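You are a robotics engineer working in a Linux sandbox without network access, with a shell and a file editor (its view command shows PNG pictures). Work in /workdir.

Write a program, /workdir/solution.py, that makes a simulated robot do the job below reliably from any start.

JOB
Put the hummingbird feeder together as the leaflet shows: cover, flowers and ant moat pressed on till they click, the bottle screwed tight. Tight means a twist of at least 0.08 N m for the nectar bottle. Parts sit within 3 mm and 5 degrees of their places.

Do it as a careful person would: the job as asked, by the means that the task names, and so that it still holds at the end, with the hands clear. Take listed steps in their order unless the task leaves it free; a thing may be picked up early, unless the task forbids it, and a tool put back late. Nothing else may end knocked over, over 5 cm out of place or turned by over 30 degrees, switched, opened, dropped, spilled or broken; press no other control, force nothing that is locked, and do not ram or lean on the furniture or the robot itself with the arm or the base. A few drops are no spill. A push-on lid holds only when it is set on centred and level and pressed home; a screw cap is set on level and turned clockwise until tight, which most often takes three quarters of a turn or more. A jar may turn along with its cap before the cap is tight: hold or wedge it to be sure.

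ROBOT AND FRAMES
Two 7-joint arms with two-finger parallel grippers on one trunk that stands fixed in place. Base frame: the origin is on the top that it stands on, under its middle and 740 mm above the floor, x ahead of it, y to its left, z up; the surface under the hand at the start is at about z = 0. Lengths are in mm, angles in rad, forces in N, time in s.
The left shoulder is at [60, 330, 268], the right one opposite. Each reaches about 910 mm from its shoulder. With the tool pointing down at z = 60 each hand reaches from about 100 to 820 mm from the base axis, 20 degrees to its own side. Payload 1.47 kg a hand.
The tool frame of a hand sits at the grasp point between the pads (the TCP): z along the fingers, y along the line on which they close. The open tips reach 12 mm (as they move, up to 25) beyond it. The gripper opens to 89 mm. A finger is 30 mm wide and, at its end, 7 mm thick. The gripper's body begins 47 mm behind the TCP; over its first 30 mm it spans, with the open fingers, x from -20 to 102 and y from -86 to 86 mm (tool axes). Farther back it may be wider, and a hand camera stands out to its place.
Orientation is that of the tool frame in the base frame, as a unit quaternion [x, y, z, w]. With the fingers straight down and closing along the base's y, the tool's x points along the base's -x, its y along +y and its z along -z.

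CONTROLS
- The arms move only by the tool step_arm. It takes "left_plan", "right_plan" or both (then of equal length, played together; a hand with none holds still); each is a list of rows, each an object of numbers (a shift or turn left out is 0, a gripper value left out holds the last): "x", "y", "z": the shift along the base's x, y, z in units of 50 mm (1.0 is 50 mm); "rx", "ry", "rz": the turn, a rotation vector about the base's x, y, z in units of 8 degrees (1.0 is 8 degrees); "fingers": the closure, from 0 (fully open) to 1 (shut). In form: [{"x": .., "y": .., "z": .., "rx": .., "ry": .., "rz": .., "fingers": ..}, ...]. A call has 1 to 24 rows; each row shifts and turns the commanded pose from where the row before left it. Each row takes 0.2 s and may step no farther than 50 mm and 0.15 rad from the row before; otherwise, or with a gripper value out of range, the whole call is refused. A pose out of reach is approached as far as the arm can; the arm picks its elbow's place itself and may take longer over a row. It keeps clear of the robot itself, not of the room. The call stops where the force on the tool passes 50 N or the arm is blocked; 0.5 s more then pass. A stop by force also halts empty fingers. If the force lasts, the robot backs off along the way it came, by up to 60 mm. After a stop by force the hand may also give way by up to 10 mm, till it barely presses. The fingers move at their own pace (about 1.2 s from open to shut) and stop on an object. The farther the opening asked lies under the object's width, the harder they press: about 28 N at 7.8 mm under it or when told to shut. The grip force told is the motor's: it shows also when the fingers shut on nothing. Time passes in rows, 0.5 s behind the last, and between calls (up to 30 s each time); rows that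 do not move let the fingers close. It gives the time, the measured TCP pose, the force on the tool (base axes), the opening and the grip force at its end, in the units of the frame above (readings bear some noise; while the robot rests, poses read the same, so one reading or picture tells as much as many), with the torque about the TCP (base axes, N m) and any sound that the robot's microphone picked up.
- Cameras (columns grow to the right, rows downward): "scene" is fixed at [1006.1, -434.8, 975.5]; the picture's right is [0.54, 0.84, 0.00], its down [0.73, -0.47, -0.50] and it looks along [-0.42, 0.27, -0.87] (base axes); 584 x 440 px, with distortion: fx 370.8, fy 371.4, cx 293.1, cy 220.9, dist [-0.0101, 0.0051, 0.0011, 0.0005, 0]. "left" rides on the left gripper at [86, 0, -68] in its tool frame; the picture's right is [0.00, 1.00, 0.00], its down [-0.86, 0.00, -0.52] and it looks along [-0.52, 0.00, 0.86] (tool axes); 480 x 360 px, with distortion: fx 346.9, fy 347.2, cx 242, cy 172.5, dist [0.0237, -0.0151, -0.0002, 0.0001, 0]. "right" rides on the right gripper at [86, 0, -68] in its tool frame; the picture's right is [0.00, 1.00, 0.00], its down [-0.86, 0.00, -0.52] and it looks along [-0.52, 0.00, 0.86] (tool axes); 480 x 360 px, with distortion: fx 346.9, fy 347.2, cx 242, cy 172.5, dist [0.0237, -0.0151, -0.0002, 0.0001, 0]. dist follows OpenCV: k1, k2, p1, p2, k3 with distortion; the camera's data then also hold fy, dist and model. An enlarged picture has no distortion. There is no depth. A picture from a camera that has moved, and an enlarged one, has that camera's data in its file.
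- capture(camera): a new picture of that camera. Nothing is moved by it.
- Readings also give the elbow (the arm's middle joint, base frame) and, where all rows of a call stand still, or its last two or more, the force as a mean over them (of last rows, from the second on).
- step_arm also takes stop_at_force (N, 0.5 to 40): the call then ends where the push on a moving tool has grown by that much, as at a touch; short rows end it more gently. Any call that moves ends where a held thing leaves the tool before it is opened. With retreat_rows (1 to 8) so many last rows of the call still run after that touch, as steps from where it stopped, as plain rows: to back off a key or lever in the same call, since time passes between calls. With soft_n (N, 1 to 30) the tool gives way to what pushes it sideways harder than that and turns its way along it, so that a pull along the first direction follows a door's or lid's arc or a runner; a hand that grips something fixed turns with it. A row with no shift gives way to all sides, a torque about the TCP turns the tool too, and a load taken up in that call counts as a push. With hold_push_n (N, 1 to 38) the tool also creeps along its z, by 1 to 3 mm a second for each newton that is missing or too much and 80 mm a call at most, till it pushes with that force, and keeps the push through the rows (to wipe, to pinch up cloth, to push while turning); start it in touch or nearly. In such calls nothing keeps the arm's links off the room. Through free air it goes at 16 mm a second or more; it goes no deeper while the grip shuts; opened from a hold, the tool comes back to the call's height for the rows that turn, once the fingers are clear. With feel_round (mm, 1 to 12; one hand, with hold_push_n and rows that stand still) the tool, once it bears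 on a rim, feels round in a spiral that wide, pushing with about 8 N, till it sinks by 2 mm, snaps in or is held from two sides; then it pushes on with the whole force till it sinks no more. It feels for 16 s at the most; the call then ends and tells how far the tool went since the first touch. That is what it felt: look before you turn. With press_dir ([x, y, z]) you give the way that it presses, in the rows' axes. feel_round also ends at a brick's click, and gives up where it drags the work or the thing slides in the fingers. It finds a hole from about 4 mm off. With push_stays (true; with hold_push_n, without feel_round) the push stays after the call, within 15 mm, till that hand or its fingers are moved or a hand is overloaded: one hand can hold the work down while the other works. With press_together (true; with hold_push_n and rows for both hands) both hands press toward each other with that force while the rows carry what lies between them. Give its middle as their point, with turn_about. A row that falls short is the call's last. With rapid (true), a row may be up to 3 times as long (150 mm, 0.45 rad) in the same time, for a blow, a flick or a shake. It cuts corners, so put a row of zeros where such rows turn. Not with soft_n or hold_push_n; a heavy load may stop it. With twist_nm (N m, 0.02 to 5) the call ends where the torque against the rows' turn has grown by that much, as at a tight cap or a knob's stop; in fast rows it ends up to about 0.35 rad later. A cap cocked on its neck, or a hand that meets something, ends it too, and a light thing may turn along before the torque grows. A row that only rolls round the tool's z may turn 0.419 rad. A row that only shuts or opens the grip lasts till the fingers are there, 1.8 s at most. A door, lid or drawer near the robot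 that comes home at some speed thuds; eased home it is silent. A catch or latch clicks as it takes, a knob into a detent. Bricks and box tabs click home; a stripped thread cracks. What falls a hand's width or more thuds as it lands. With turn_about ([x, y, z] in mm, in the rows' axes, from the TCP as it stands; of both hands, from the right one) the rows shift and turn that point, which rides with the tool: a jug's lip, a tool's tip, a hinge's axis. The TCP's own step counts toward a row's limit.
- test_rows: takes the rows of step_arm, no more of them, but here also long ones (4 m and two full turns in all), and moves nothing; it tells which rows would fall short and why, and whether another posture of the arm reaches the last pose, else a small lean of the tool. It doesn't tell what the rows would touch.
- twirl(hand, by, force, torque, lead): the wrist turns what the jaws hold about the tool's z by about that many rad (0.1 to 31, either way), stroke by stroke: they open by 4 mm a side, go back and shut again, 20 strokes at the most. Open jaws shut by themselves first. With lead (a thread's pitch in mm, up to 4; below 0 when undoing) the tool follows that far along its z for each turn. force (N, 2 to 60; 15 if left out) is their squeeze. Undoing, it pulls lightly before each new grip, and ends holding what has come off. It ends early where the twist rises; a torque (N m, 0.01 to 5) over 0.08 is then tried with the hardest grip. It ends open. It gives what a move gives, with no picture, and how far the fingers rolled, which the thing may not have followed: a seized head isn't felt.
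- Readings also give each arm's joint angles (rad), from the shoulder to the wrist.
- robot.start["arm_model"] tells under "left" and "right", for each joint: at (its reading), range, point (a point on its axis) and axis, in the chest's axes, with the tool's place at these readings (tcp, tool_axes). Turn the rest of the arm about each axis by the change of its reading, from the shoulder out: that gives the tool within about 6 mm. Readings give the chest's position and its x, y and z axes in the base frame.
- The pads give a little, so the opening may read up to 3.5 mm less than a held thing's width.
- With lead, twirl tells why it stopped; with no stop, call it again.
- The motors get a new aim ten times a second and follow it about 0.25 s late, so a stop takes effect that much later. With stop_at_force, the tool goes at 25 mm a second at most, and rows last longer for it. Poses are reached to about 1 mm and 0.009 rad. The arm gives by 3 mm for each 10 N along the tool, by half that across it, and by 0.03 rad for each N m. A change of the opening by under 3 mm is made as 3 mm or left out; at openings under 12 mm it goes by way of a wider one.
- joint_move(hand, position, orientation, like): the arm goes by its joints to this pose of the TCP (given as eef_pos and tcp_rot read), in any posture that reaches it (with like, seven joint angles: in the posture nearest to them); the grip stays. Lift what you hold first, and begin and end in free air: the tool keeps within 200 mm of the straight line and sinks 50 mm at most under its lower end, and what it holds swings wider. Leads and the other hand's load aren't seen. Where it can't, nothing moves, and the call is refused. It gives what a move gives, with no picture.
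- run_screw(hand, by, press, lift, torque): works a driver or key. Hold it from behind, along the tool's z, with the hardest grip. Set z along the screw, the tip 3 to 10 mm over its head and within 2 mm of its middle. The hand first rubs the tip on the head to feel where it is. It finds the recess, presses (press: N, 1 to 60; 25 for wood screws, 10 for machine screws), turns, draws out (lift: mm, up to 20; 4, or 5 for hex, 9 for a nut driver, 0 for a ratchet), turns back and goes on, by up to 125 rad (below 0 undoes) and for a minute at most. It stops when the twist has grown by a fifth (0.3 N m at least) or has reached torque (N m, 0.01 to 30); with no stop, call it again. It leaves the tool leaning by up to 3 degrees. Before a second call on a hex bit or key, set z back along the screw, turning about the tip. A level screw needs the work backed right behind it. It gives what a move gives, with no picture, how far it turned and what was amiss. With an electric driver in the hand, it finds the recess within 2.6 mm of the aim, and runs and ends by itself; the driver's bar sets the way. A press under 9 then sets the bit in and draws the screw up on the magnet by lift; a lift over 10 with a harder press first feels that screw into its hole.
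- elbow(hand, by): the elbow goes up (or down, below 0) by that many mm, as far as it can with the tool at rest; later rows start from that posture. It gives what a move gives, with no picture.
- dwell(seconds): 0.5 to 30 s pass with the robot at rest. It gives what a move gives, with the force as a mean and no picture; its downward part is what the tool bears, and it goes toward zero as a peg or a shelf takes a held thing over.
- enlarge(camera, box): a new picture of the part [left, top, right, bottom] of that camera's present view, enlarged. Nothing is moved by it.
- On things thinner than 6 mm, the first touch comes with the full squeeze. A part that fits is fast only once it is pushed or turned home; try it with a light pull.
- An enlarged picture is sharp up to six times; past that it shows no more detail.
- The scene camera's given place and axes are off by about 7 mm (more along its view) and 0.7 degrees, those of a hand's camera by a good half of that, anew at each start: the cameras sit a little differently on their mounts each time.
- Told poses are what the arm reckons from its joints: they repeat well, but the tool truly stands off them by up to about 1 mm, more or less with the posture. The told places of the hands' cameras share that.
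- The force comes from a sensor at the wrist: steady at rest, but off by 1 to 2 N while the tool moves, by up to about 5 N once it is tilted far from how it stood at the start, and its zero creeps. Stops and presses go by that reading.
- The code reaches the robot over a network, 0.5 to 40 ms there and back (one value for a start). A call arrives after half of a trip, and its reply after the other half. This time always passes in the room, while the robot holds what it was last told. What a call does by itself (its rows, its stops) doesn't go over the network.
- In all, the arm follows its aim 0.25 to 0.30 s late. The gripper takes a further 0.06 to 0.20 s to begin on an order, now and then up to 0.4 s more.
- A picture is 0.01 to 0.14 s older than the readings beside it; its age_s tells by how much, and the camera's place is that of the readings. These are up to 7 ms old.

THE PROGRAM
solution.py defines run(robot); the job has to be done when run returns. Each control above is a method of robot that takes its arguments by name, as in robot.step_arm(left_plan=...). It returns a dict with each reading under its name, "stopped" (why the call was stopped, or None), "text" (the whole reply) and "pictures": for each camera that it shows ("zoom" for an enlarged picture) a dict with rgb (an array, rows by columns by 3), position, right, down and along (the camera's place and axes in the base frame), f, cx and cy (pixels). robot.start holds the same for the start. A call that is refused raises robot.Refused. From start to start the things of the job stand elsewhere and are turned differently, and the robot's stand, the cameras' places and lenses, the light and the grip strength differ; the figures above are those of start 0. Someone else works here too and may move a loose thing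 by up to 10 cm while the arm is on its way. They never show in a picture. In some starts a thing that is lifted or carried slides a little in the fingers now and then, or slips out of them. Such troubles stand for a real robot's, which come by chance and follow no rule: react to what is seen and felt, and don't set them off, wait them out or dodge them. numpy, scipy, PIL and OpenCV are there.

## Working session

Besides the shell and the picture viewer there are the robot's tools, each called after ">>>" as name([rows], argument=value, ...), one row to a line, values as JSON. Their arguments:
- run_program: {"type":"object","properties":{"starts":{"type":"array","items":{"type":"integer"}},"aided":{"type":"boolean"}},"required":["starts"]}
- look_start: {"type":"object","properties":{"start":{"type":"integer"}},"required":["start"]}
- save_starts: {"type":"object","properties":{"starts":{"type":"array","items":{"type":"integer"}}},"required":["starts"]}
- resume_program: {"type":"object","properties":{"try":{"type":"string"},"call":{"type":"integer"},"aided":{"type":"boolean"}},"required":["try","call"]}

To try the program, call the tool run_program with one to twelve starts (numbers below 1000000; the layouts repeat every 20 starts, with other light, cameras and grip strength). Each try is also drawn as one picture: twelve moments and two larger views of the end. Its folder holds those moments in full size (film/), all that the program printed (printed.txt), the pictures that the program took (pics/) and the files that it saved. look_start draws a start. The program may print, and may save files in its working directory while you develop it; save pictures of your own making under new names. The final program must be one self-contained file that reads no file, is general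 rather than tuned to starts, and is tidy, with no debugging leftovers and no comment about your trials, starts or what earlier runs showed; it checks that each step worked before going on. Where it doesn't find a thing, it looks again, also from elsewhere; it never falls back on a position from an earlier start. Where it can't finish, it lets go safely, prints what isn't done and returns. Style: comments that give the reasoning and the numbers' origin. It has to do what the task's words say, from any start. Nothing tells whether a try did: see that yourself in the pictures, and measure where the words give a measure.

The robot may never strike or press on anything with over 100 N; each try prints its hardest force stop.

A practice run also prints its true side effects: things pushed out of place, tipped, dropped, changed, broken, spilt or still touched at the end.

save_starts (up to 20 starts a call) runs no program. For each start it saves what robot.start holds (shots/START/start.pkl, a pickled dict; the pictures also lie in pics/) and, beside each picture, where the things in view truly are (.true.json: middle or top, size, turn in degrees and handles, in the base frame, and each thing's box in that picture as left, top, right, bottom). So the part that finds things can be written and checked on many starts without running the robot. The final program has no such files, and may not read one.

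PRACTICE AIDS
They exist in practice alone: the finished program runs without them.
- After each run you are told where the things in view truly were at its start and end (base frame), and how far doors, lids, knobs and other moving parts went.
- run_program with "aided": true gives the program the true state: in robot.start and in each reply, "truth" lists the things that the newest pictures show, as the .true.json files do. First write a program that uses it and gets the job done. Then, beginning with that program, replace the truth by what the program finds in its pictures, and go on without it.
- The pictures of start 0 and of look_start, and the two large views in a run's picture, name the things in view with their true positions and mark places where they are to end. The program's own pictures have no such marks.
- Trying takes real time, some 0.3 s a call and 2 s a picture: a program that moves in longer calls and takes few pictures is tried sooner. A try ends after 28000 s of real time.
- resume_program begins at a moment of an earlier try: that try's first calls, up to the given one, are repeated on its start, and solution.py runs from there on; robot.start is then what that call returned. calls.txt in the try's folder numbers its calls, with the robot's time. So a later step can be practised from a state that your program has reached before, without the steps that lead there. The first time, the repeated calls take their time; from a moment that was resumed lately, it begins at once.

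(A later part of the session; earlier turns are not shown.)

```bash
cd /workdir; cat exp/e5.py; cat build.sh; wc src/*
```

```text
import pickle, os
def run(robot):
    np.set_printoptions(precision=2,suppress=True,linewidth=200)
    rig=Rig(robot); D=[]; log=open('log.txt','w'); truth={}
    def P(*a): print(*a,file=log,flush=True)
    OFF=[0,0,1.2,2.2,3.2,1.8][int(abs(robot.start['pictures']['scene']['f'])*10)%6]; P(os.getcwd(),'OFF',OFF)
    def keep(v,tag):
        D.append(dict({k:x for k,x in v.__dict__.items() if k not in('logs','tints','robot_mask')},tag=tag,corr=rig.correction[v.camera])); return v
    def tr(name,near=None,cam='scene'):
        L=[t for t in robot.capture(camera=cam)['truth'] if name in t['name']]
        if near is not None: L=sorted(L,key=lambda t:length(np.array(t['centre'][:2])-near[:2]))[:1]
        return L
    def st(cam): P('  truth',[(t['name'][-6:],t['centre'],t['yaw'],t['tilt']) for t in robot.capture(camera=cam)['truth'] if length(np.array(t['centre'][:2])-site[:2])<90])
    def show(h,tag,r):
        P(tag,'t',r['time_s'],rig.pose(h)[0],'F',rig.force(h),'T',r[h+'_wrist_torque'],'w',rig.width(h),r['stopped'],'|'.join(l for l in r['text'].split('\n') if not l.startswith(('left_','right_','chest','time_s','truth')))[:400],[ (k,r[k]) for k in r if not k.startswith(('left_','right_','chest','time_s','truth','text','stopped','pictures'))])
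    def calibrate(h):
        F=[keep(rig.enlarge(h,b),'finger') for b in ([0,210,200,360],[280,210,480,360])]
        for w in F: w.robot_mask=np.zeros(w.rgb.shape[:2],'u1')
        pose,sc=fit(fingers_shape(rig.width(h)),F[0].tool,F,(4,4,4,.005,.005,.005),(7,6,4,3,2,1,.6),F[0].tool[1])
        rig.correction[h]=compose(compose(invert(F[0].told),F[0].tool),compose(invert(pose),F[0].told)); P('calib',h,rig.correction[h][0],sc)
    def look(h,shape,pose,els=(1.03,1.25,.8,.6),d=None,slack=(10,10,.7,.01,.01,.3),go=True):
        c=pose[0]+pose[1]@shape.centre; d=d or 160+shape.size*.55
        opts=[(a,e) for a in around(12) for e in els]
        if go: rig.reach(h,[[camera_pose(c+(heading(a)*np.cos(e)+Z*np.sin(e))*d,-(heading(a)*np.cos(e)+Z*np.sin(e)))] for a,e in opts],np.array([abs(e-els[0])*2 for a,e in opts]),least_gap=12)
        v=keep(rig.close_up(h,c,shape.size+20),'look'); pose,sc=fit(shape,pose,[v],slack); P('  look',h,pose[0],pose[1][:,2],round(sc,2)); return pose
    def grasp(r,low,width,yaw,tilt):
        cl=heading(yaw); u=np.cross(cl,Z); a=np.sin(tilt)*u-np.cos(tilt)*Z
        e=max(4,15-25*abs(tilt)); tipc=r*cl+u*np.sign(tilt)*(15*np.cos(tilt)-e)+Z*(low+15*abs(np.sin(tilt)))
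        return tipc-a*tip_reach(width),np.c_[np.cross(cl,a),cl,a]
    def pick(h,name,pose,G,opening,hold=0):
        rig.obstacles.pop(name,None); rig.fingers(h,opening)
        ways=[[shifted(g,-50*g[1][:,2]),g,shifted(g,60*Z)] for g in (compose(pose,g) for g in G)]
        i=rig.reach(h,ways); rig.line(h,shifted(ways[i][1],-6*ways[i][1][1][:,2])); rig.line(h,ways[i][1]); rig.fingers(h,hold); show(h,'grip '+name,rig.now)
        held=compose(invert(rig.pose(h)),pose); show(h,'lift',rig.line(h,ways[i][2])); return held
    def inhand(h,shape,held):
        pose=compose(rig.pose(h),held); v=keep(rig.close_up(h,pose[0]+pose[1]@shape.centre,shape.size+15),'held')
        p,sc=fit(shape,compose(v.tool,held),[v],(3,1,3,.02,.1,.05),(4,3,2,1.2,.8),v.tool[1]); n=compose(invert(v.tool),p); P('  inhand d',n[0]-held[0],np.degrees(turn_between(held[1],n[1])),round(sc,2)); return n
    def over(h,held,foot,up,load):
        rig.load[h]=np.c_[held[0]+load[:,:3]@held[1].T,load[:,3]]
        T=[compose((foot,turn(Z*y)),invert(held)) for y in around(24)]
        sp=rig.space(h,without=['feeder'],load=NO_BALLS)
        i=rig.reach(h,[[shifted(t,up*Z),t] for t in T],space=sp); rig.load[h]=NO_BALLS; return turn(Z*around(24)[i])
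    def press(h,T,depth,stepmm,fmax=42):
        rig.line(h,shifted(T,(depth+3)*Z)); rig.line(h,shifted(T,(depth+3)*Z)); P('  seat z',T[0])
        show(h,'touch',rig.line(h,shifted(T,-1*Z),stop_at_force=3))
        for k in range(22):
            r=rig.call('step_arm',**{h+'_plan':[{'z':-stepmm/50}]}); show(h,' push',r)
            if 'click' in r['text'] or r['stopped'] or rig.force(h)[2]>fmax: break
    def release(h,opening):
        f=rig.force(h)[2]; rig.call('step_arm',**{h+'_plan':[{'z':max(0,f-3)*.28/50}]}); show(h,'eased',rig.now)
        rig.fingers(h,opening); p=rig.pose(h); rig.line(h,shifted(p,-60*p[1][:,2]))
    B=lambda c,r:np.array([[*c,r]],float)
    try:
        for h in HANDS:
            at,R=rig.pose(h); rig.line(h,(vec(at[0],at[1],max(330,at[2])),R))
        rig.obstacles['leaflet']=np.array([(615+y,90-x,35,min(275,(y+97)*2.2+50)) for x in np.linspace(-190,190,9) for y in np.linspace(-70,80,4)])
        rig.obstacles['board']=np.array([(212,538+y,35,55) for y in np.linspace(-150,150,7)]); rig.obstacles['low']=np.array([[300,200,800,5.]])
        rig.free+=[(480,0,250),(400,300,220),(400,-300,190),(14,796,130),(360,533,130)]
        site=vec(350,170,0); I=np.eye(3); L,Rt='left','right'
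        rig.reach(Rt,[[(vec(380,-330,400),turn(Z*y)@DOWN)] for y in around(8)]); calibrate(Rt)
        rig.reach(L,[[(vec(380,250,300),turn(Z*y)@DOWN)] for y in (0,.3,-.3)]); calibrate(L)
        c0=lambda t:np.array(t['centre'])*(1,1,0)
        basin=look(L,BASIN,(c0(tr('basin',cam=L)[0]),I))
        held=pick(L,'basin',basin,[grasp(57.5,23,3,y,0) for y in around(12)],22); held=inhand(L,BASIN,held)
        Ry=over(L,held,site,50,B((0,0,20),65)); T=compose((site,Ry),invert(held)); rig.line(L,shifted(T,5*Z)); show(L,'down',rig.line(L,shifted(T,-3*Z),stop_at_force=3)); release(L,22)
        basin=look(L,BASIN,(site,I)); rig.obstacles['feeder']=B(site[:2].tolist()+[91],70)
        t=tr('ring')[0]; ring=look(L,RING,(c0(t),turn(Z*np.radians(t['yaw']))),slack=(10,10,.7,.01,.01,.001))
        held=pick(L,'ring',ring,[grasp(86.3,7,8,y,0) for y in around(6,np.pi/6)],22); 
        Ry=over(L,held,basin[0]+18.4*Z,45,B((0,0,10),20)); held=inhand(L,RING,held); T=compose((basin[0]+18.4*Z+OFF*X,Ry),invert(held))
        rig.line(L,shifted(T,26*Z)); show(L,'ring down',rig.line(L,shifted(T,-3*Z),stop_at_force=4)); P('  want',T[0]); release(L,22); st(L)
        basin=look(L,RING,(basin[0]+18.4*Z,I)); basin=(basin[0]*(1,1,0),I)
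        look(L,BASIN,(basin[0]+25*Z,I),els=(.45,.6),d=290,slack=(.1,)*6)
        t=tr('cover')[0]; cover=look(Rt,COVER,(c0(t),turn(Z*np.radians(t['yaw']+45))))
        held=pick(Rt,'cover',cover,[grasp(0,14.5,38,y,0) for y in around(4,np.pi/4)],52)
        Ry=over(Rt,held,basin[0]+28*Z,45,B((0,0,15),20)); held=inhand(Rt,COVER,held); keep(rig.close_up(L,basin[0]+55*Z,170),'obs')
        press(Rt,compose((basin[0]+28*Z+OFF*X,Ry),invert(held)),12,1.5); keep(rig.close_up(L,basin[0]+35*Z,150),'obs'); st(L); release(Rt,52); st(L)
        rig.reach(Rt,[[(vec(300,-330,400),turn(Z*y)@DOWN)] for y in around(8)])
        cover=look(L,COVER,(basin[0]+28*Z,Ry),slack=(10,10,5,.02,.02,.3))
        look(Rt,BASIN,(basin[0]+40*Z,I),els=(.45,.6),d=290,slack=(.1,)*6)
        for k,f in enumerate((vec(360,533,0),vec(159,633,0))):
            t=tr('flower',f,L if k else 'scene'); t=t[0] if t and length(c0(t[0])-f)<110 else dict(centre=f,yaw=(-51,24)[k])
            fl=look(L,FLOWER,(c0(t),turn(Z*np.radians(t['yaw']+36))))
            if k: rig.obstacles.pop('board')
            held=pick(L,'flower',fl,[grasp(0,12.6,13.5,y,0) for y in around(12)],28); inhand(L,FLOWER,held)
            port=cover[0]+cover[1]@(PORTS[2*k]+15*Z); Ry=over(L,held,port,40,B((0,0,12),15)); n=inhand(L,FLOWER,held)
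            cover=look(L,COVER,cover,go=False,slack=(3,3,1,.01,.01,.05)); port=cover[0]+cover[1]@(PORTS[2*k]+15*Z); keep(rig.close_up(Rt,port+35*Z,90),'obs')
            press(L,compose((port+OFF*(X,Y)[k]*(1,.7)[k],Ry),invert(held)),9,1.2); keep(rig.close_up(Rt,port+15*Z,60),'obs'); st(Rt); release(L,28); st(L)
        rig.obstacles['board']=np.array([(212,538+y,35,55) for y in np.linspace(-150,150,7)])
        c=vec(14,796,27); rig.reach(L,[[(vec(100,760,200),turn(Z*y)@DOWN)] for y in around(12)]); t=tr('bottle',cam=L); c=np.array(t[0]['centre']) if t else c
        look(L,BOTTLE,(c-60*Z,I),slack=(.1,)*6); v=rig.close_up(L,c,160); best=max((fit(BOTTLE,(c-R@BOTTLE.centre,R),[v],(5,5,2,.03,.03,.2)) for R in (np.c_[Z,np.cross(heading(a),Z),heading(a)] for a in around(12))),key=lambda r:r[1]); bottle=best[0]; P('bottle',bottle,best[1])
        ax=bottle[1][:,2]; cl=unit(np.cross(Z,ax)); a=unit(-ax-Z); pp=bottle[0]+75*ax
        G=[compose(invert(bottle),(pp-a*(tip_reach(54)-12),np.c_[np.cross(cl*s,a),cl*s,a])) for s in (1,-1)]; G=[g for g in G if g[1][2,0]<0]
        held=pick(L,'bottle',bottle,G,74); held=inhand(L,BOTTLE,held); rig.line(L,shifted(rig.pose(L),80*Z))
        Ry=over(L,held,cover[0]+22*Z,30,np.array([[0,0,z,27.] for z in (27,60,93)])); held=inhand(L,BOTTLE,held); keep(rig.capture(L),'wide')
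        cover=look(L,COVER,cover,go=False,slack=(3,3,1,.01,.01,.05)); keep(rig.close_up(Rt,cover[0]+70*Z,170),'obs')
        press(L,compose((cover[0]+18*Z+OFF*X,Ry),invert(held)),13,1.5,12); keep(rig.close_up(Rt,cover[0]+70*Z,170),'obs'); st(Rt); release(L,74); st(Rt)
        pickle.dump(dict(cover=cover,corr=rig.correction),open('state.pkl','wb')); P('cover',cover,rig.correction)
    except Failed as e: P('FAILED',e); print('FAILED',e)
    finally: pickle.dump(D,open('data.pkl','wb')); log.close()
#!/bin/bash
# build.sh [extra.py ...]: solution.py = src/*.py + extras
cd /workdir && cat src/*.py "$@" > solution.py && python3 -m py_compile solution.py
   80   254  1846 src/10_base.py
  279  1950 14891 src/20_arm.py
  109   541  5113 src/30_view.py
   60   458  3309 src/32_shapes.py
  127   981  7203 src/34_fit.py
  127   661  6075 src/40_rig.py
  782  4845 38437 total
```

```bash
cd /workdir; cat > dev/flt.py <<'E'
import sys,re
for f in sys.argv[1:]:
    print('==',f)
    for l in open(f):
        l=l.rstrip('\n')
        heard=re.findall(r"heard: ([^|\[]*)",l)
        m=re.match(r"(.*? w [\d.]+) (None|stopped[^|;]*)",l)
        if m:
            s=m.group(1)+(' STOP '+m.group(2)[30:70] if m.group(2)!='None' else '')
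            s=re.sub(r' T \[[^\]]*\]','',s)
            l=s+(' HEARD '+','.join(heard) if heard else '')
        print(l[:230])
E
python3 dev/flt.py runs/009_start4/log.txt | sed -n 18,62p; echo; grep -c . runs/009_start*/log.txt; head -qn1 runs/009_start*/log.txt
```

```text
eased t 47.9 [425.7 127.8  49.4] F [0.1 0.2 0. ] w 7.1
  truth [(' basin', [350.0, 170.0, 20.0], -82.0, 0), ('h ring', [350.0, 170.0, 28.0], -178.0, 0)]
  look left [349.27 170.17  17.89] [-0.   -0.01  1.  ] 0.7
  look left [349.45 167.48  25.19] [-0.01  0.14  0.99] 0.33
  look right [ 343.38 -213.73   -0.32] [-0.   -0.01  1.  ] 0.96
grip cover t 61.0 [ 343.1 -214.1   38.8] F [ 0.  -0.3 -0.1] w 38.8
lift t 62.1 [ 343.2 -214.1   97.9] F [ 0.  -0.1 -0.7] w 38.8
  inhand d [-1.15 -0.17  0.71] [-0.14 -0.14  2.68] 0.92
  seat z [348.99 171.07  67.83]
touch t 67.0 [348.4 171.2  70.6] F [ 0.3 -0.2  0.6] w 38.8 STOP  the force on the tool changed by as muc
 push t 67.8 [348.5 171.4  70.6] F [ 0.  -0.5  2.5] w 38.8
 push t 68.5 [348.7 171.5  70.5] F [-1.1 -0.8  5.6] w 38.8
 push t 69.3 [348.9 171.9  70.5] F [-0.1  0.1  6.5] w 38.8
 push t 70.0 [349.  172.   70.5] F [-1.1 -1.8 10. ] w 38.8
 push t 70.8 [349.1 172.1  70.4] F [-1.6 -2.8 11.8] w 38.8
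 push t 71.5 [349.4 172.4  70.4] F [-2.6 -4.1 15.2] w 38.8
 push t 72.2 [349.5 172.5  70.4] F [-1.9 -3.9 16.3] w 38.8
 push t 73.0 [349.7 172.9  70.3] F [-2.8 -5.6 19.5] w 38.8
 push t 73.7 [350.3 173.6  70.4] F [-2.6 -5.2 20.4] w 38.8
 push t 74.5 [350.4 173.7  70.1] F [-2.9 -4.9 21.4] w 38.8
 push t 75.2 [350.6 174.   69.5] F [-3.3 -5.7 23.6] w 38.8
 push t 76.0 [350.6 174.2  69.4] F [-2.9 -6.1 26.3] w 38.8
 push t 76.7 [350.4 174.4  68.6] F [-3.6 -6.4 26.3] w 38.8 HEARD snap 
 push t 77.5 [350.5 174.7  68.6] F [-4.  -7.7 29.8] w 38.8
 push t 78.2 [350.8 175.2  68.3] F [-4.3 -8.2 31.5] w 38.8
 push t 78.9 [351.5 175.9  68.3] F [-3.6 -6.1 32.9] w 38.8
 push t 79.7 [351.6 176.2  68.3] F [-4.9 -8.2 35.3] w 38.8
 push t 80.4 [351.7 176.6  68.4] F [-4.8 -9.1 38.1] w 38.8
 push t 81.2 [351.8 176.9  68.4] F [-5.1 -9.6 39.6] w 38.8
 push t 81.9 [352.  177.1  68.3] F [-5.8 -9.1 40.9] w 38.8
 push t 82.7 [352.4 177.4  68.2] F [-5.4 -9.3 43.6] w 38.8
  truth [(' basin', [352.0, 176.0, 20.0], -82.0, 0), ('h ring', [352.0, 177.0, 27.0], -178.0, 0), (' cover', [352.0, 176.0, 45.0], -75.0, 0)]
eased t 83.5 [352.4 177.4  68.3] F [ 0.1  0.3 24.5] w 38.8
  truth [(' basin', [351.0, 175.0, 20.0], -82.0, 0), ('h ring', [351.0, 176.0, 28.0], -178.0, 0), (' cover', [351.0, 175.0, 45.0], -75.0, 0)]
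  look left [351.53 175.65  30.07] [-0.01 -0.    1.  ] 0.98
  look right [349.38 170.42  40.  ] [-0.01 -0.01  1.  ] 0.12
  look left [360.55 532.41   0.15] [-0. -0.  1.] 0.97
grip flower t 105.3 [360.9 532.4  37.8] F [0.1 0.3 0.6] w 13.9
lift t 106.2 [360.3 532.2  97.8] F [ 0.4  0.1 -0.2] w 13.9
  inhand d [-0.19  0.33 -0.42] [ 0.07 -1.56  0.75] 1.0
  inhand d [ 0.45  0.31 -0.16] [0.12 0.72 0.39] 1.0
  look left [351.6  175.29  29.83] [-0.01 -0.    1.  ] 0.93
  seat z [388.61 153.05  82.65]
touch t 113.8 [388.5 153.4  84.2] F [ 0.  -0.6  0.7] w 13.9 STOP the force on the tool changed by as much
 push t 114.5 [388.7 153.2  84.1] F [-0.1 -0.3  2.3] w 13.9

runs/009_start104/log.txt:124
runs/009_start124/log.txt:124
runs/009_start144/log.txt:124
runs/009_start24/log.txt:124
runs/009_start4/log.txt:116
runs/009_start44/log.txt:112
runs/009_start64/log.txt:118
runs/009_start84/log.txt:116
/workdir/runs/009_start104 OFF 2.2
/workdir/runs/009_start124 OFF 2.2
/workdir/runs/009_start144 OFF 2.2
/workdir/runs/009_start24 OFF 2.2
/workdir/runs/009_start4 OFF 0
/workdir/runs/009_start44 OFF 0
/workdir/runs/009_start64 OFF 2.2
/workdir/runs/009_start84 OFF 0
```

```bash
cd /workdir; for s in 24 64; do python3 dev/flt.py runs/009_start$s/log.txt | grep -v '^ push.*w [0-9.]*$' | cut -c1-200 | head -42; done
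```

```text
== runs/009_start24/log.txt
/workdir/runs/009_start24 OFF 2.2
calib right [ 2.69 -3.73 -3.9 ] 0.5947744390937719
calib left [-2.76 -0.45 -3.47] 0.892859935760498
  look left [284.   238.92   0.39] [ 0. -0.  1.] 0.99
grip basin t 22.5 [312.2 189.1  47.7] F [0.2 0.1 0.4] w 0.0
lift t 23.4 [313.9 189.6 107.9] F [0.1 0.1 0.1] w 0.0
  inhand d [0.77 0.02 0.35] [ 0.   -1.08 -0.06] 0.08
down t 28.1 [362.6 114.8  45.5] F [0.  0.2 0.2] w 0.0
eased t 28.8 [362.5 114.6  45.6] F [-0.1  0.2  0.2] w 0.0
  look left [349.11 169.5    0.02] [0. 0. 1.] 0.04
  look left [210.35  33.47  -0.39] [-0.  0.  1.] 0.88
grip ring t 39.3 [207.  -52.3  31.1] F [-0.1  0.1  0.1] w 8.7
lift t 40.3 [207.4 -52.6  91.2] F [ 0.   0.2 -0.1] w 8.7
  inhand d [-0.53 -1.32  0.32] [-0.01 -0.08 -0.13] 1.0
ring down t 45.0 [394.8  93.9  48.2] F [ 0.2 -0.4  1.7] w 9.6
  want [394.87  93.95  50.11]
eased t 45.8 [394.8  94.   48.2] F [ 0.1 -0.4  1.4] w 9.6
  truth [('h ring', [344.0, 163.0, 23.0], -144.0, 12)]
  look left [347.4  171.62  18.35] [-0.  0.  1.] 0.23
  look left [347.22 172.22  25.01] [ 0.01 -0.03  1.  ] 0.1
  look right [ 343.02 -215.5     0.26] [-0.  0.  1.] 0.97
grip cover t 59.1 [ 342.9 -216.1   38.8] F [0.2 0.3 0. ] w 38.7
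lift t 60.1 [ 343.  -215.3   98.6] F [-0.1  0.2 -0.4] w 38.7
  inhand d [0.77 0.19 0.48] [-0.19 -0.2   0.08] 0.99
  seat z [350.07 170.19  67.03]
touch t 65.1 [350.4 170.3  73.4] F [ 0.1  0.  -0.6] w 38.7 STOP  the force on the tool changed by as muc
  truth [('h ring', [353.0, 177.0, 23.0], -142.0, 12), (' cover', [356.0, 179.0, 41.0], -75.0, 10)]
eased t 82.8 [354.7 176.4  65.5] F [ 0.5 -0.4 19. ] w 38.7
  truth [('h ring', [348.0, 172.0, 23.0], -144.0, 12), (' cover', [347.0, 166.0, 39.0], -80.0, 12)]
  look left [347.98 167.86  25.22] [-0.  0.  1.] 0.42
  look right [346.91 171.58  40.  ] [0.03 0.   1.  ] 0.13
  look left [359.95 533.18   0.13] [-0.  0.  1.] 0.99
grip flower t 105.0 [359.9 533.5  38.6] F [0.1 0.4 0.2] w 14.1
lift t 105.9 [359.7 532.   97.2] F [ 0.   0.2 -0.3] w 14.1
  inhand d [-0.65  0.03 -0.23] [-0.21 -1.99  1.06] 0.99
  inhand d [ 0.47 -0.09 -0.52] [ 0.05 -0.05  0.49] 1.0
  look left [348.06 168.12  25.36] [-0.  0.  1.] 0.4
  seat z [387.8  147.14  78.91]
touch t 112.3 [388.7 146.1  80. ] F [-0.2  0.3  1. ] w 14.1 STOP the force on the tool changed by as much
  truth [('h ring', [344.0, 170.0, 10.0], -140.0, 0), (' cover', [350.0, 163.0, 27.0], -81.0, 3), ('flower', [391.0, 145.0, 46.0], -113.0, 1)]
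eased t 130.0 [390.9 145.5  71.2] F [-0.4  1.  16.1] w 14.1
== runs/009_start64/log.txt
/workdir/runs/009_start64 OFF 2.2
calib right [ 1.   -1.78 -0.54] 0.6965226204164566
calib left [-0.62  1.84 -3.01] 0.9268976585152223
  look left [284.35 239.02   0.34] [ 0. -0.  1.] 0.94
grip basin t 23.5 [313.6 189.   47.7] F [-0.3 -0.2  0.2] w 6.0
lift t 24.5 [312.9 188.9 107.9] F [-0.1  0.1 -0.9] w 6.0
  inhand d [-1.57  0.55  1.31] [ 0.26 -2.6   0.2 ] 0.91
down t 28.1 [363.9 114.6  49.6] F [ 0.  -0.3  0. ] w 6.0 STOP the force on the tool changed by as much
eased t 28.9 [364.  114.5  49.7] F [ 0.2 -0.3 -0.1] w 6.0
  look left [349.83 169.06  -0.17] [-0.01 -0.    1.  ] 0.88
  look left [209.16  32.7   -0.48] [0. 0. 1.] 0.92
grip ring t 39.0 [206.4 -55.5  35. ] F [-0.9 -0.4  7.1] w 0.0
lift t 40.0 [205.8 -51.3  87.9] F [-0.1 -0.5  0.3] w 0.0 STOP the held thing left the tool
  inhand d [-0.63 -0.18 -0.84] [-0.17  2.44  0.08] 0.19
ring down t 46.4 [397.3  93.6  49.3] F [-0.1 -0.4  0.3] w 0.0
  want [398.44  93.58  52.42]
eased t 47.2 [397.4  93.6  49.5] F [-0.1 -0.4  0.2] w 0.0
  truth [(' basin', [351.0, 170.0, 20.0], -99.0, 0)]
  look left [346.87 169.51  18.22] [0. 0. 1.] 0.13
  look left [347.34 169.36  25.01] [-0.02  0.01  1.  ] 0.1
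  look right [ 341.47 -214.66   -0.2 ] [ 0. -0.  1.] 0.97
grip cover t 61.5 [ 341.7 -214.6   38.6] F [0.2 0.1 0.5] w 38.7
lift t 62.5 [ 341.8 -214.7   98.9] F [ 0.4  0.1 -0.4] w 38.7
  inhand d [0.32 0.13 0.2 ] [-0.1   0.06 -0.07] 0.89
  seat z [349.06 169.5   67.  ]
touch t 69.3 [349.  169.2  69.7] F [-0.1 -0.1  1.1] w 38.7 STOP  the force on the tool changed by as muc
 push t 78.0 [351.2 173.3  68.2] F [-2.8 -6.2 23.6] w 38.7 HEARD snap 
  truth [(' basin', [354.0, 177.0, 20.0], -98.0, 0), (' cover', [354.0, 177.0, 45.0], -75.0, 0)]
eased t 86.8 [353.2 176.9  67.8] F [ 2.   3.1 23.8] w 38.7
  truth [(' basin', [353.0, 176.0, 20.0], -99.0, 0), (' cover', [353.0, 176.0, 45.0], -75.0, 0)]
  look left [352.18 175.34  29.18] [-0.  0.  1.] 0.88
  look right [346.69 169.35  40.  ] [0.01 0.01 1.  ] 0.08
  look left [360.07 531.8    0.14] [0. 0. 1.] 0.99
grip flower t 109.7 [360.4 531.3  38.2] F [ 0.3 -0.1  0.3] w 14.1
lift t 110.7 [359.4 531.8  97.2] F [ 0.4 -0.1  0.2] w 14.1
  inhand d [0.03 0.61 0.65] [ 0.24  0.36 -0.59] 1.0
  inhand d [ 0.86  0.56 -0.16] [ 0.27  0.46 -0.73] 1.0
  look left [352.39 175.26  29.25] [-0.  0.  1.] 0.71
  seat z [391.3  153.2   82.39]
touch t 116.8 [391.3 153.   91.4] F [ 0.3 -0.4  0.4] w 14.1 STOP the force on the tool changed by as much
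 push t 126.2 [392.3 152.7  82.8] F [-1.4  1.1 11.2] w 14.1 HEARD snap 
```

View /workdir/runs/009_start24/film.png

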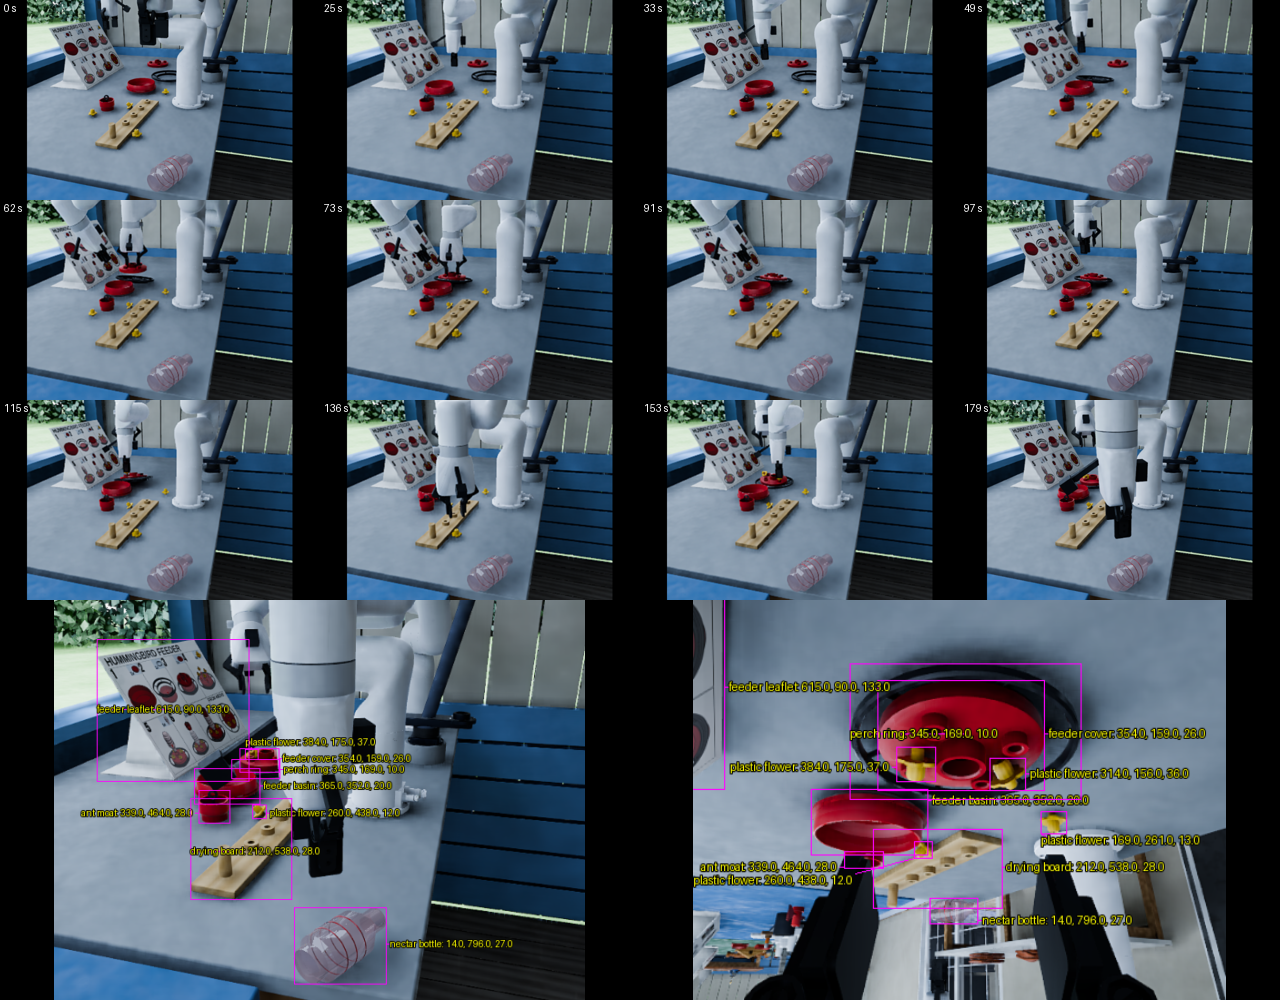

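```bash
cd /workdir; for s in 104 124 144; do python3 dev/flt.py runs/009_start$s/log.txt | grep -v '^ push.*w [0-9.]*$' | grep -v eased | cut -c1-170 | head -40 | grep -v 'inhand\|seat z'; done
```

```text
== runs/009_start104/log.txt
/workdir/runs/009_start104 OFF 2.2
calib right [2.15 1.94 3.51] 0.9855185163781998
calib left [ 0.75 -1.99  8.54] 0.9408288875096281
  look left [285.3  238.49   0.29] [ 0. -0.  1.] 0.99
grip basin t 23.0 [314.6 188.1  47.2] F [-0.3  0.   0.3] w 6.1
lift t 24.0 [313.3 189.2 108.2] F [ 0.3 -0.2 -0.8] w 6.1
down t 27.5 [365.2 115.4  47.8] F [ 0.4 -0.3  0.3] w 6.1 STOP the force on the tool changed by as much
  look left [349.3  169.95   0.16] [-0. -0.  1.] 0.87
  look left [209.82  34.04  -0.59] [-0. -0.  1.] 0.91
grip ring t 38.1 [206.8 -52.3  30.9] F [-0.1  0.1  0.3] w 8.7
lift t 39.1 [206.4 -51.4  91.1] F [ 0.   0.  -0.1] w 8.7
ring down t 45.5 [395.9  93.8  48.2] F [-0.3  0.   2.3] w 8.7
  want [395.11  94.36  50.05]
  truth [(' basin', [352.0, 170.0, 20.0], -97.0, 0), ('h ring', [352.0, 170.0, 28.0], -150.0, 0)]
  look left [351.1  170.02  17.47] [-0.01 -0.    1.  ] 0.66
  look left [350.9 170.1  25. ] [ 0.01 -0.    1.  ] 0.1
  look right [ 342.34 -214.21   -0.65] [ 0.   -0.01  1.  ] 0.97
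grip cover t 58.9 [ 342.8 -214.    39.1] F [-0.2  0.  -0.1] w 38.8
lift t 60.1 [ 342.3 -215.5   97.4] F [-0.1 -0.3  0.1] w 6.5 STOP  the held thing left the tool
touch t 64.9 [352.6 171.3  65.6] F [-0.1 -0.1  0. ] w 0.0
  truth [(' basin', [352.0, 170.0, 20.0], -97.0, 0), ('h ring', [352.0, 170.0, 28.0], -150.0, 0)]
  truth [(' basin', [352.0, 170.0, 20.0], -97.0, 0), ('h ring', [352.0, 170.0, 28.0], -150.0, 0)]
  look left [354.5  171.52  24.34] [0. 0. 1.] 0.3
  look right [350.94 170.09  40.  ] [ 0.01 -0.    1.  ] 0.07
  look left [359.57 532.59   0.07] [0. 0. 1.] 0.99
grip flower t 103.5 [359.6 532.7  37.3] F [0.1 0.1 0.1] w 14.1
lift t 104.6 [359.4 532.   98.3] F [0.1 0.2 0.1] w 14.1
  look left [356.76 169.93  24.26] [0. 0. 1.] 0.27
touch t 110.5 [396.3 149.3  75.2] F [0.2 0.  0. ] w 14.1
  truth [(' basin', [367.0, 172.0, 51.0], -111.0, 47), ('h ring', [375.0, 167.0, 60.0], -150.0, 42), ('flower', [398.0, 148.0, 27.0], -111.0, 1)]
  truth [(' basin', [363.0, 171.0, 20.0], -110.0, 0), ('h ring', [362.0, 171.0, 28.0], -156.0, 0), ('flower', [395.0, 148.0, 16.0], -112.0, 42)]
  look left [158.94 632.67  -0.06] [-0.  0.  1.] 1.0
== runs/009_start124/log.txt
/workdir/runs/009_start124 OFF 2.2
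calib right [-0.35  0.71  2.21] 0.6539268050082895
calib left [ 0.97  0.69 -2.54] 0.950512440999349
  look left [285.14 238.93   0.57] [-0. -0.  1.] 1.0
grip basin t 22.4 [314.1 188.2  48.2] F [0.1 0.1 0.4] w 5.9
lift t 23.3 [313.6 189.6 108.8] F [ 0.3  0.2 -0.5] w 5.9
down t 26.6 [364.9 114.2  48.8] F [ 0.4 -0.2 -0.4] w 5.9 STOP the force on the tool changed by as much
  look left [351.35 169.03  -0.38] [0. 0. 1.] 0.91
  look left [210.41  32.66  -0.77] [-0.  0.  1.] 0.91
grip ring t 37.3 [207.2 -53.1  31.1] F [0.  0.  0.2] w 8.7
lift t 38.3 [207.5 -53.8  91.4] F [0.2 0.  0. ] w 8.7
ring down t 44.9 [398.1  93.5  47.1] F [0.  0.6 1.4] w 8.7 STOP the force on the tool changed by as much
  want [397.37  93.4   48.87]
  truth [(' basin', [354.0, 170.0, 20.0], -99.0, 0), ('h ring', [355.0, 170.0, 28.0], -152.0, 0)]
  look left [354.74 168.72  17.42] [-0.  0.  1.] 0.67
  look left [354.71 168.69  25.  ] [0. 0. 1.] 0.08
  look right [ 342.67 -215.51   -0.21] [-0. -0.  1.] 0.98
grip cover t 60.2 [ 342.3 -215.8   39.2] F [-1.9  1.6 11.6] w 25.1
lift t 61.1 [ 341.  -217.2   92.9] F [ 0.1 -0.3  0. ] w 25.1 STOP  the held thing left the tool
touch t 65.9 [356.1 167.6  65.6] F [0.  0.2 0. ] w 25.1
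  truth [(' basin', [354.0, 170.0, 20.0], -99.0, 0), ('h ring', [355.0, 170.0, 28.0], -152.0, 0)]
  truth [(' basin', [354.0, 170.0, 20.0], -99.0, 0), ('h ring', [355.0, 170.0, 28.0], -152.0, 0)]
  look left [353.62 172.4   24.92] [ 0. -0.  1.] 0.28
  look right [354.41 169.18  40.01] [ 0.02 -0.02  1.  ] 0.09
  look left [360.96 533.    -0.19] [-0.  0.  1.] 0.99
grip flower t 104.5 [360.8 533.6  38.1] F [ 0.2 -0.3  0.2] w 13.9
lift t 105.6 [360.7 532.7  97.3] F [ 0.1  0.  -0.1] w 13.9
  look left [353.6  172.69  25.03] [ 0. -0.  1.] 0.27
touch t 112.9 [392.5 150.3  77.8] F [ 0.5 -0.2  0.3] w 13.9
  truth [(' basin', [357.0, 171.0, 46.0], -104.0, 40), ('h ring', [364.0, 168.0, 55.0], -148.0, 37), ('flower', [393.0, 149.0, 28.0], -112.0, 5)]
  truth [(' basin', [352.0, 176.0, 20.0], -108.0, 0), ('h ring', [352.0, 176.0, 28.0], -158.0, 0), ('flower', [358.0, 173.0, 15.0], -103.0, 124)]
  look left [160.17 633.53  -0.04] [-0.  0.  1.] 0.99
== runs/009_start144/log.txt
/workdir/runs/009_start144 OFF 2.2
calib right [-1.06  3.34  2.54] 0.7326078193132267
calib left [-1.62  0.48 -3.19] 0.933898536526427
  look left [284.68 238.52   0.41] [-0.  0.  1.] 0.99
grip basin t 23.2 [315.2 188.8  48.5] F [0.1 0.  0. ] w 0.0
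lift t 24.1 [314.4 189.7 107.8] F [ 0.2 -0.1 -0.2] w 0.0
down t 27.3 [364.  113.4  45.3] F [0.1 0.1 0.2] w 0.0
  look left [351.2  168.86   0.01] [0. 0. 1.] 0.06
  look left [210.14  32.71  -0.27] [0. 0. 1.] 0.9
grip ring t 38.1 [207.  -53.4  31.3] F [0.2 0.  0.3] w 8.6
lift t 39.2 [207.8 -53.1  91.8] F [0.  0.  0.1] w 8.6
ring down t 44.2 [397.6  93.   47.5] F [0.  0.2 1.7] w 9.7
  want [396.89  93.28  49.91]
  truth [('h ring', [353.0, 173.0, 30.0], -150.0, 19)]
  look left [354.55 165.4   18.42] [ 0. -0.  1.] 0.35
  look left [354.27 163.85  25.06] [0.01 0.08 1.  ] 0.17
  look right [ 342.77 -213.38   -0.35] [ 0.   -0.01  1.  ] 0.97
grip cover t 59.5 [ 342.5 -213.5   38.4] F [0.  0.3 0.6] w 38.9
lift t 60.5 [ 342.4 -213.8   97.8] F [ 0.4  0.1 -0.3] w 38.9
touch t 67.0 [356.4 167.2  76.1] F [-0.2  0.  -0.1] w 38.9 STOP  the force on the tool changed by as muc
  truth [('h ring', [347.0, 171.0, 10.0], -145.0, 0), (' cover', [357.0, 166.0, 26.0], -75.0, 0)]
  truth [('h ring', [347.0, 171.0, 10.0], -145.0, 0), (' cover', [357.0, 166.0, 26.0], -75.0, 0)]
  look left [356.38 163.47  28.41] [0. 0. 1.] 0.28
  look right [354.91 165.33  40.  ] [-0.02  0.    1.  ] 0.1
  look left [360.   532.74   0.03] [-0.  0.  1.] 1.0
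grip flower t 108.1 [359.  532.7  38.2] F [ 0.5  0.1 -0.1] w 14.0
lift t 109.1 [360.3 532.3  97.9] F [0.6 0.  0. ] w 14.0
  look left [356.69 164.98  28.46] [0. 0. 1.] 0.24
touch t 116.5 [394.5 144.   81. ] F [ 0.4  0.1 -0.1] w 14.0
 push t 128.8 [395.4 143.3  64.5] F [-0.7  0.5  5.5] w 14.0 HEARD snap 
  truth [('h ring', [350.0, 169.0, 10.0], -145.0, 1), (' cover', [360.0, 165.0, 26.0], -76.0, 1), ('flower', [397.0, 143.0, 38.0], -112.0, 1)]
  truth [('h ring', [351.0, 169.0, 10.0], -145.0, 0), (' cover', [358.0, 167.0, 26.0], -75.0, 0), ('flower', [395.0, 145.0, 39.0], -111.0, 0)]
```

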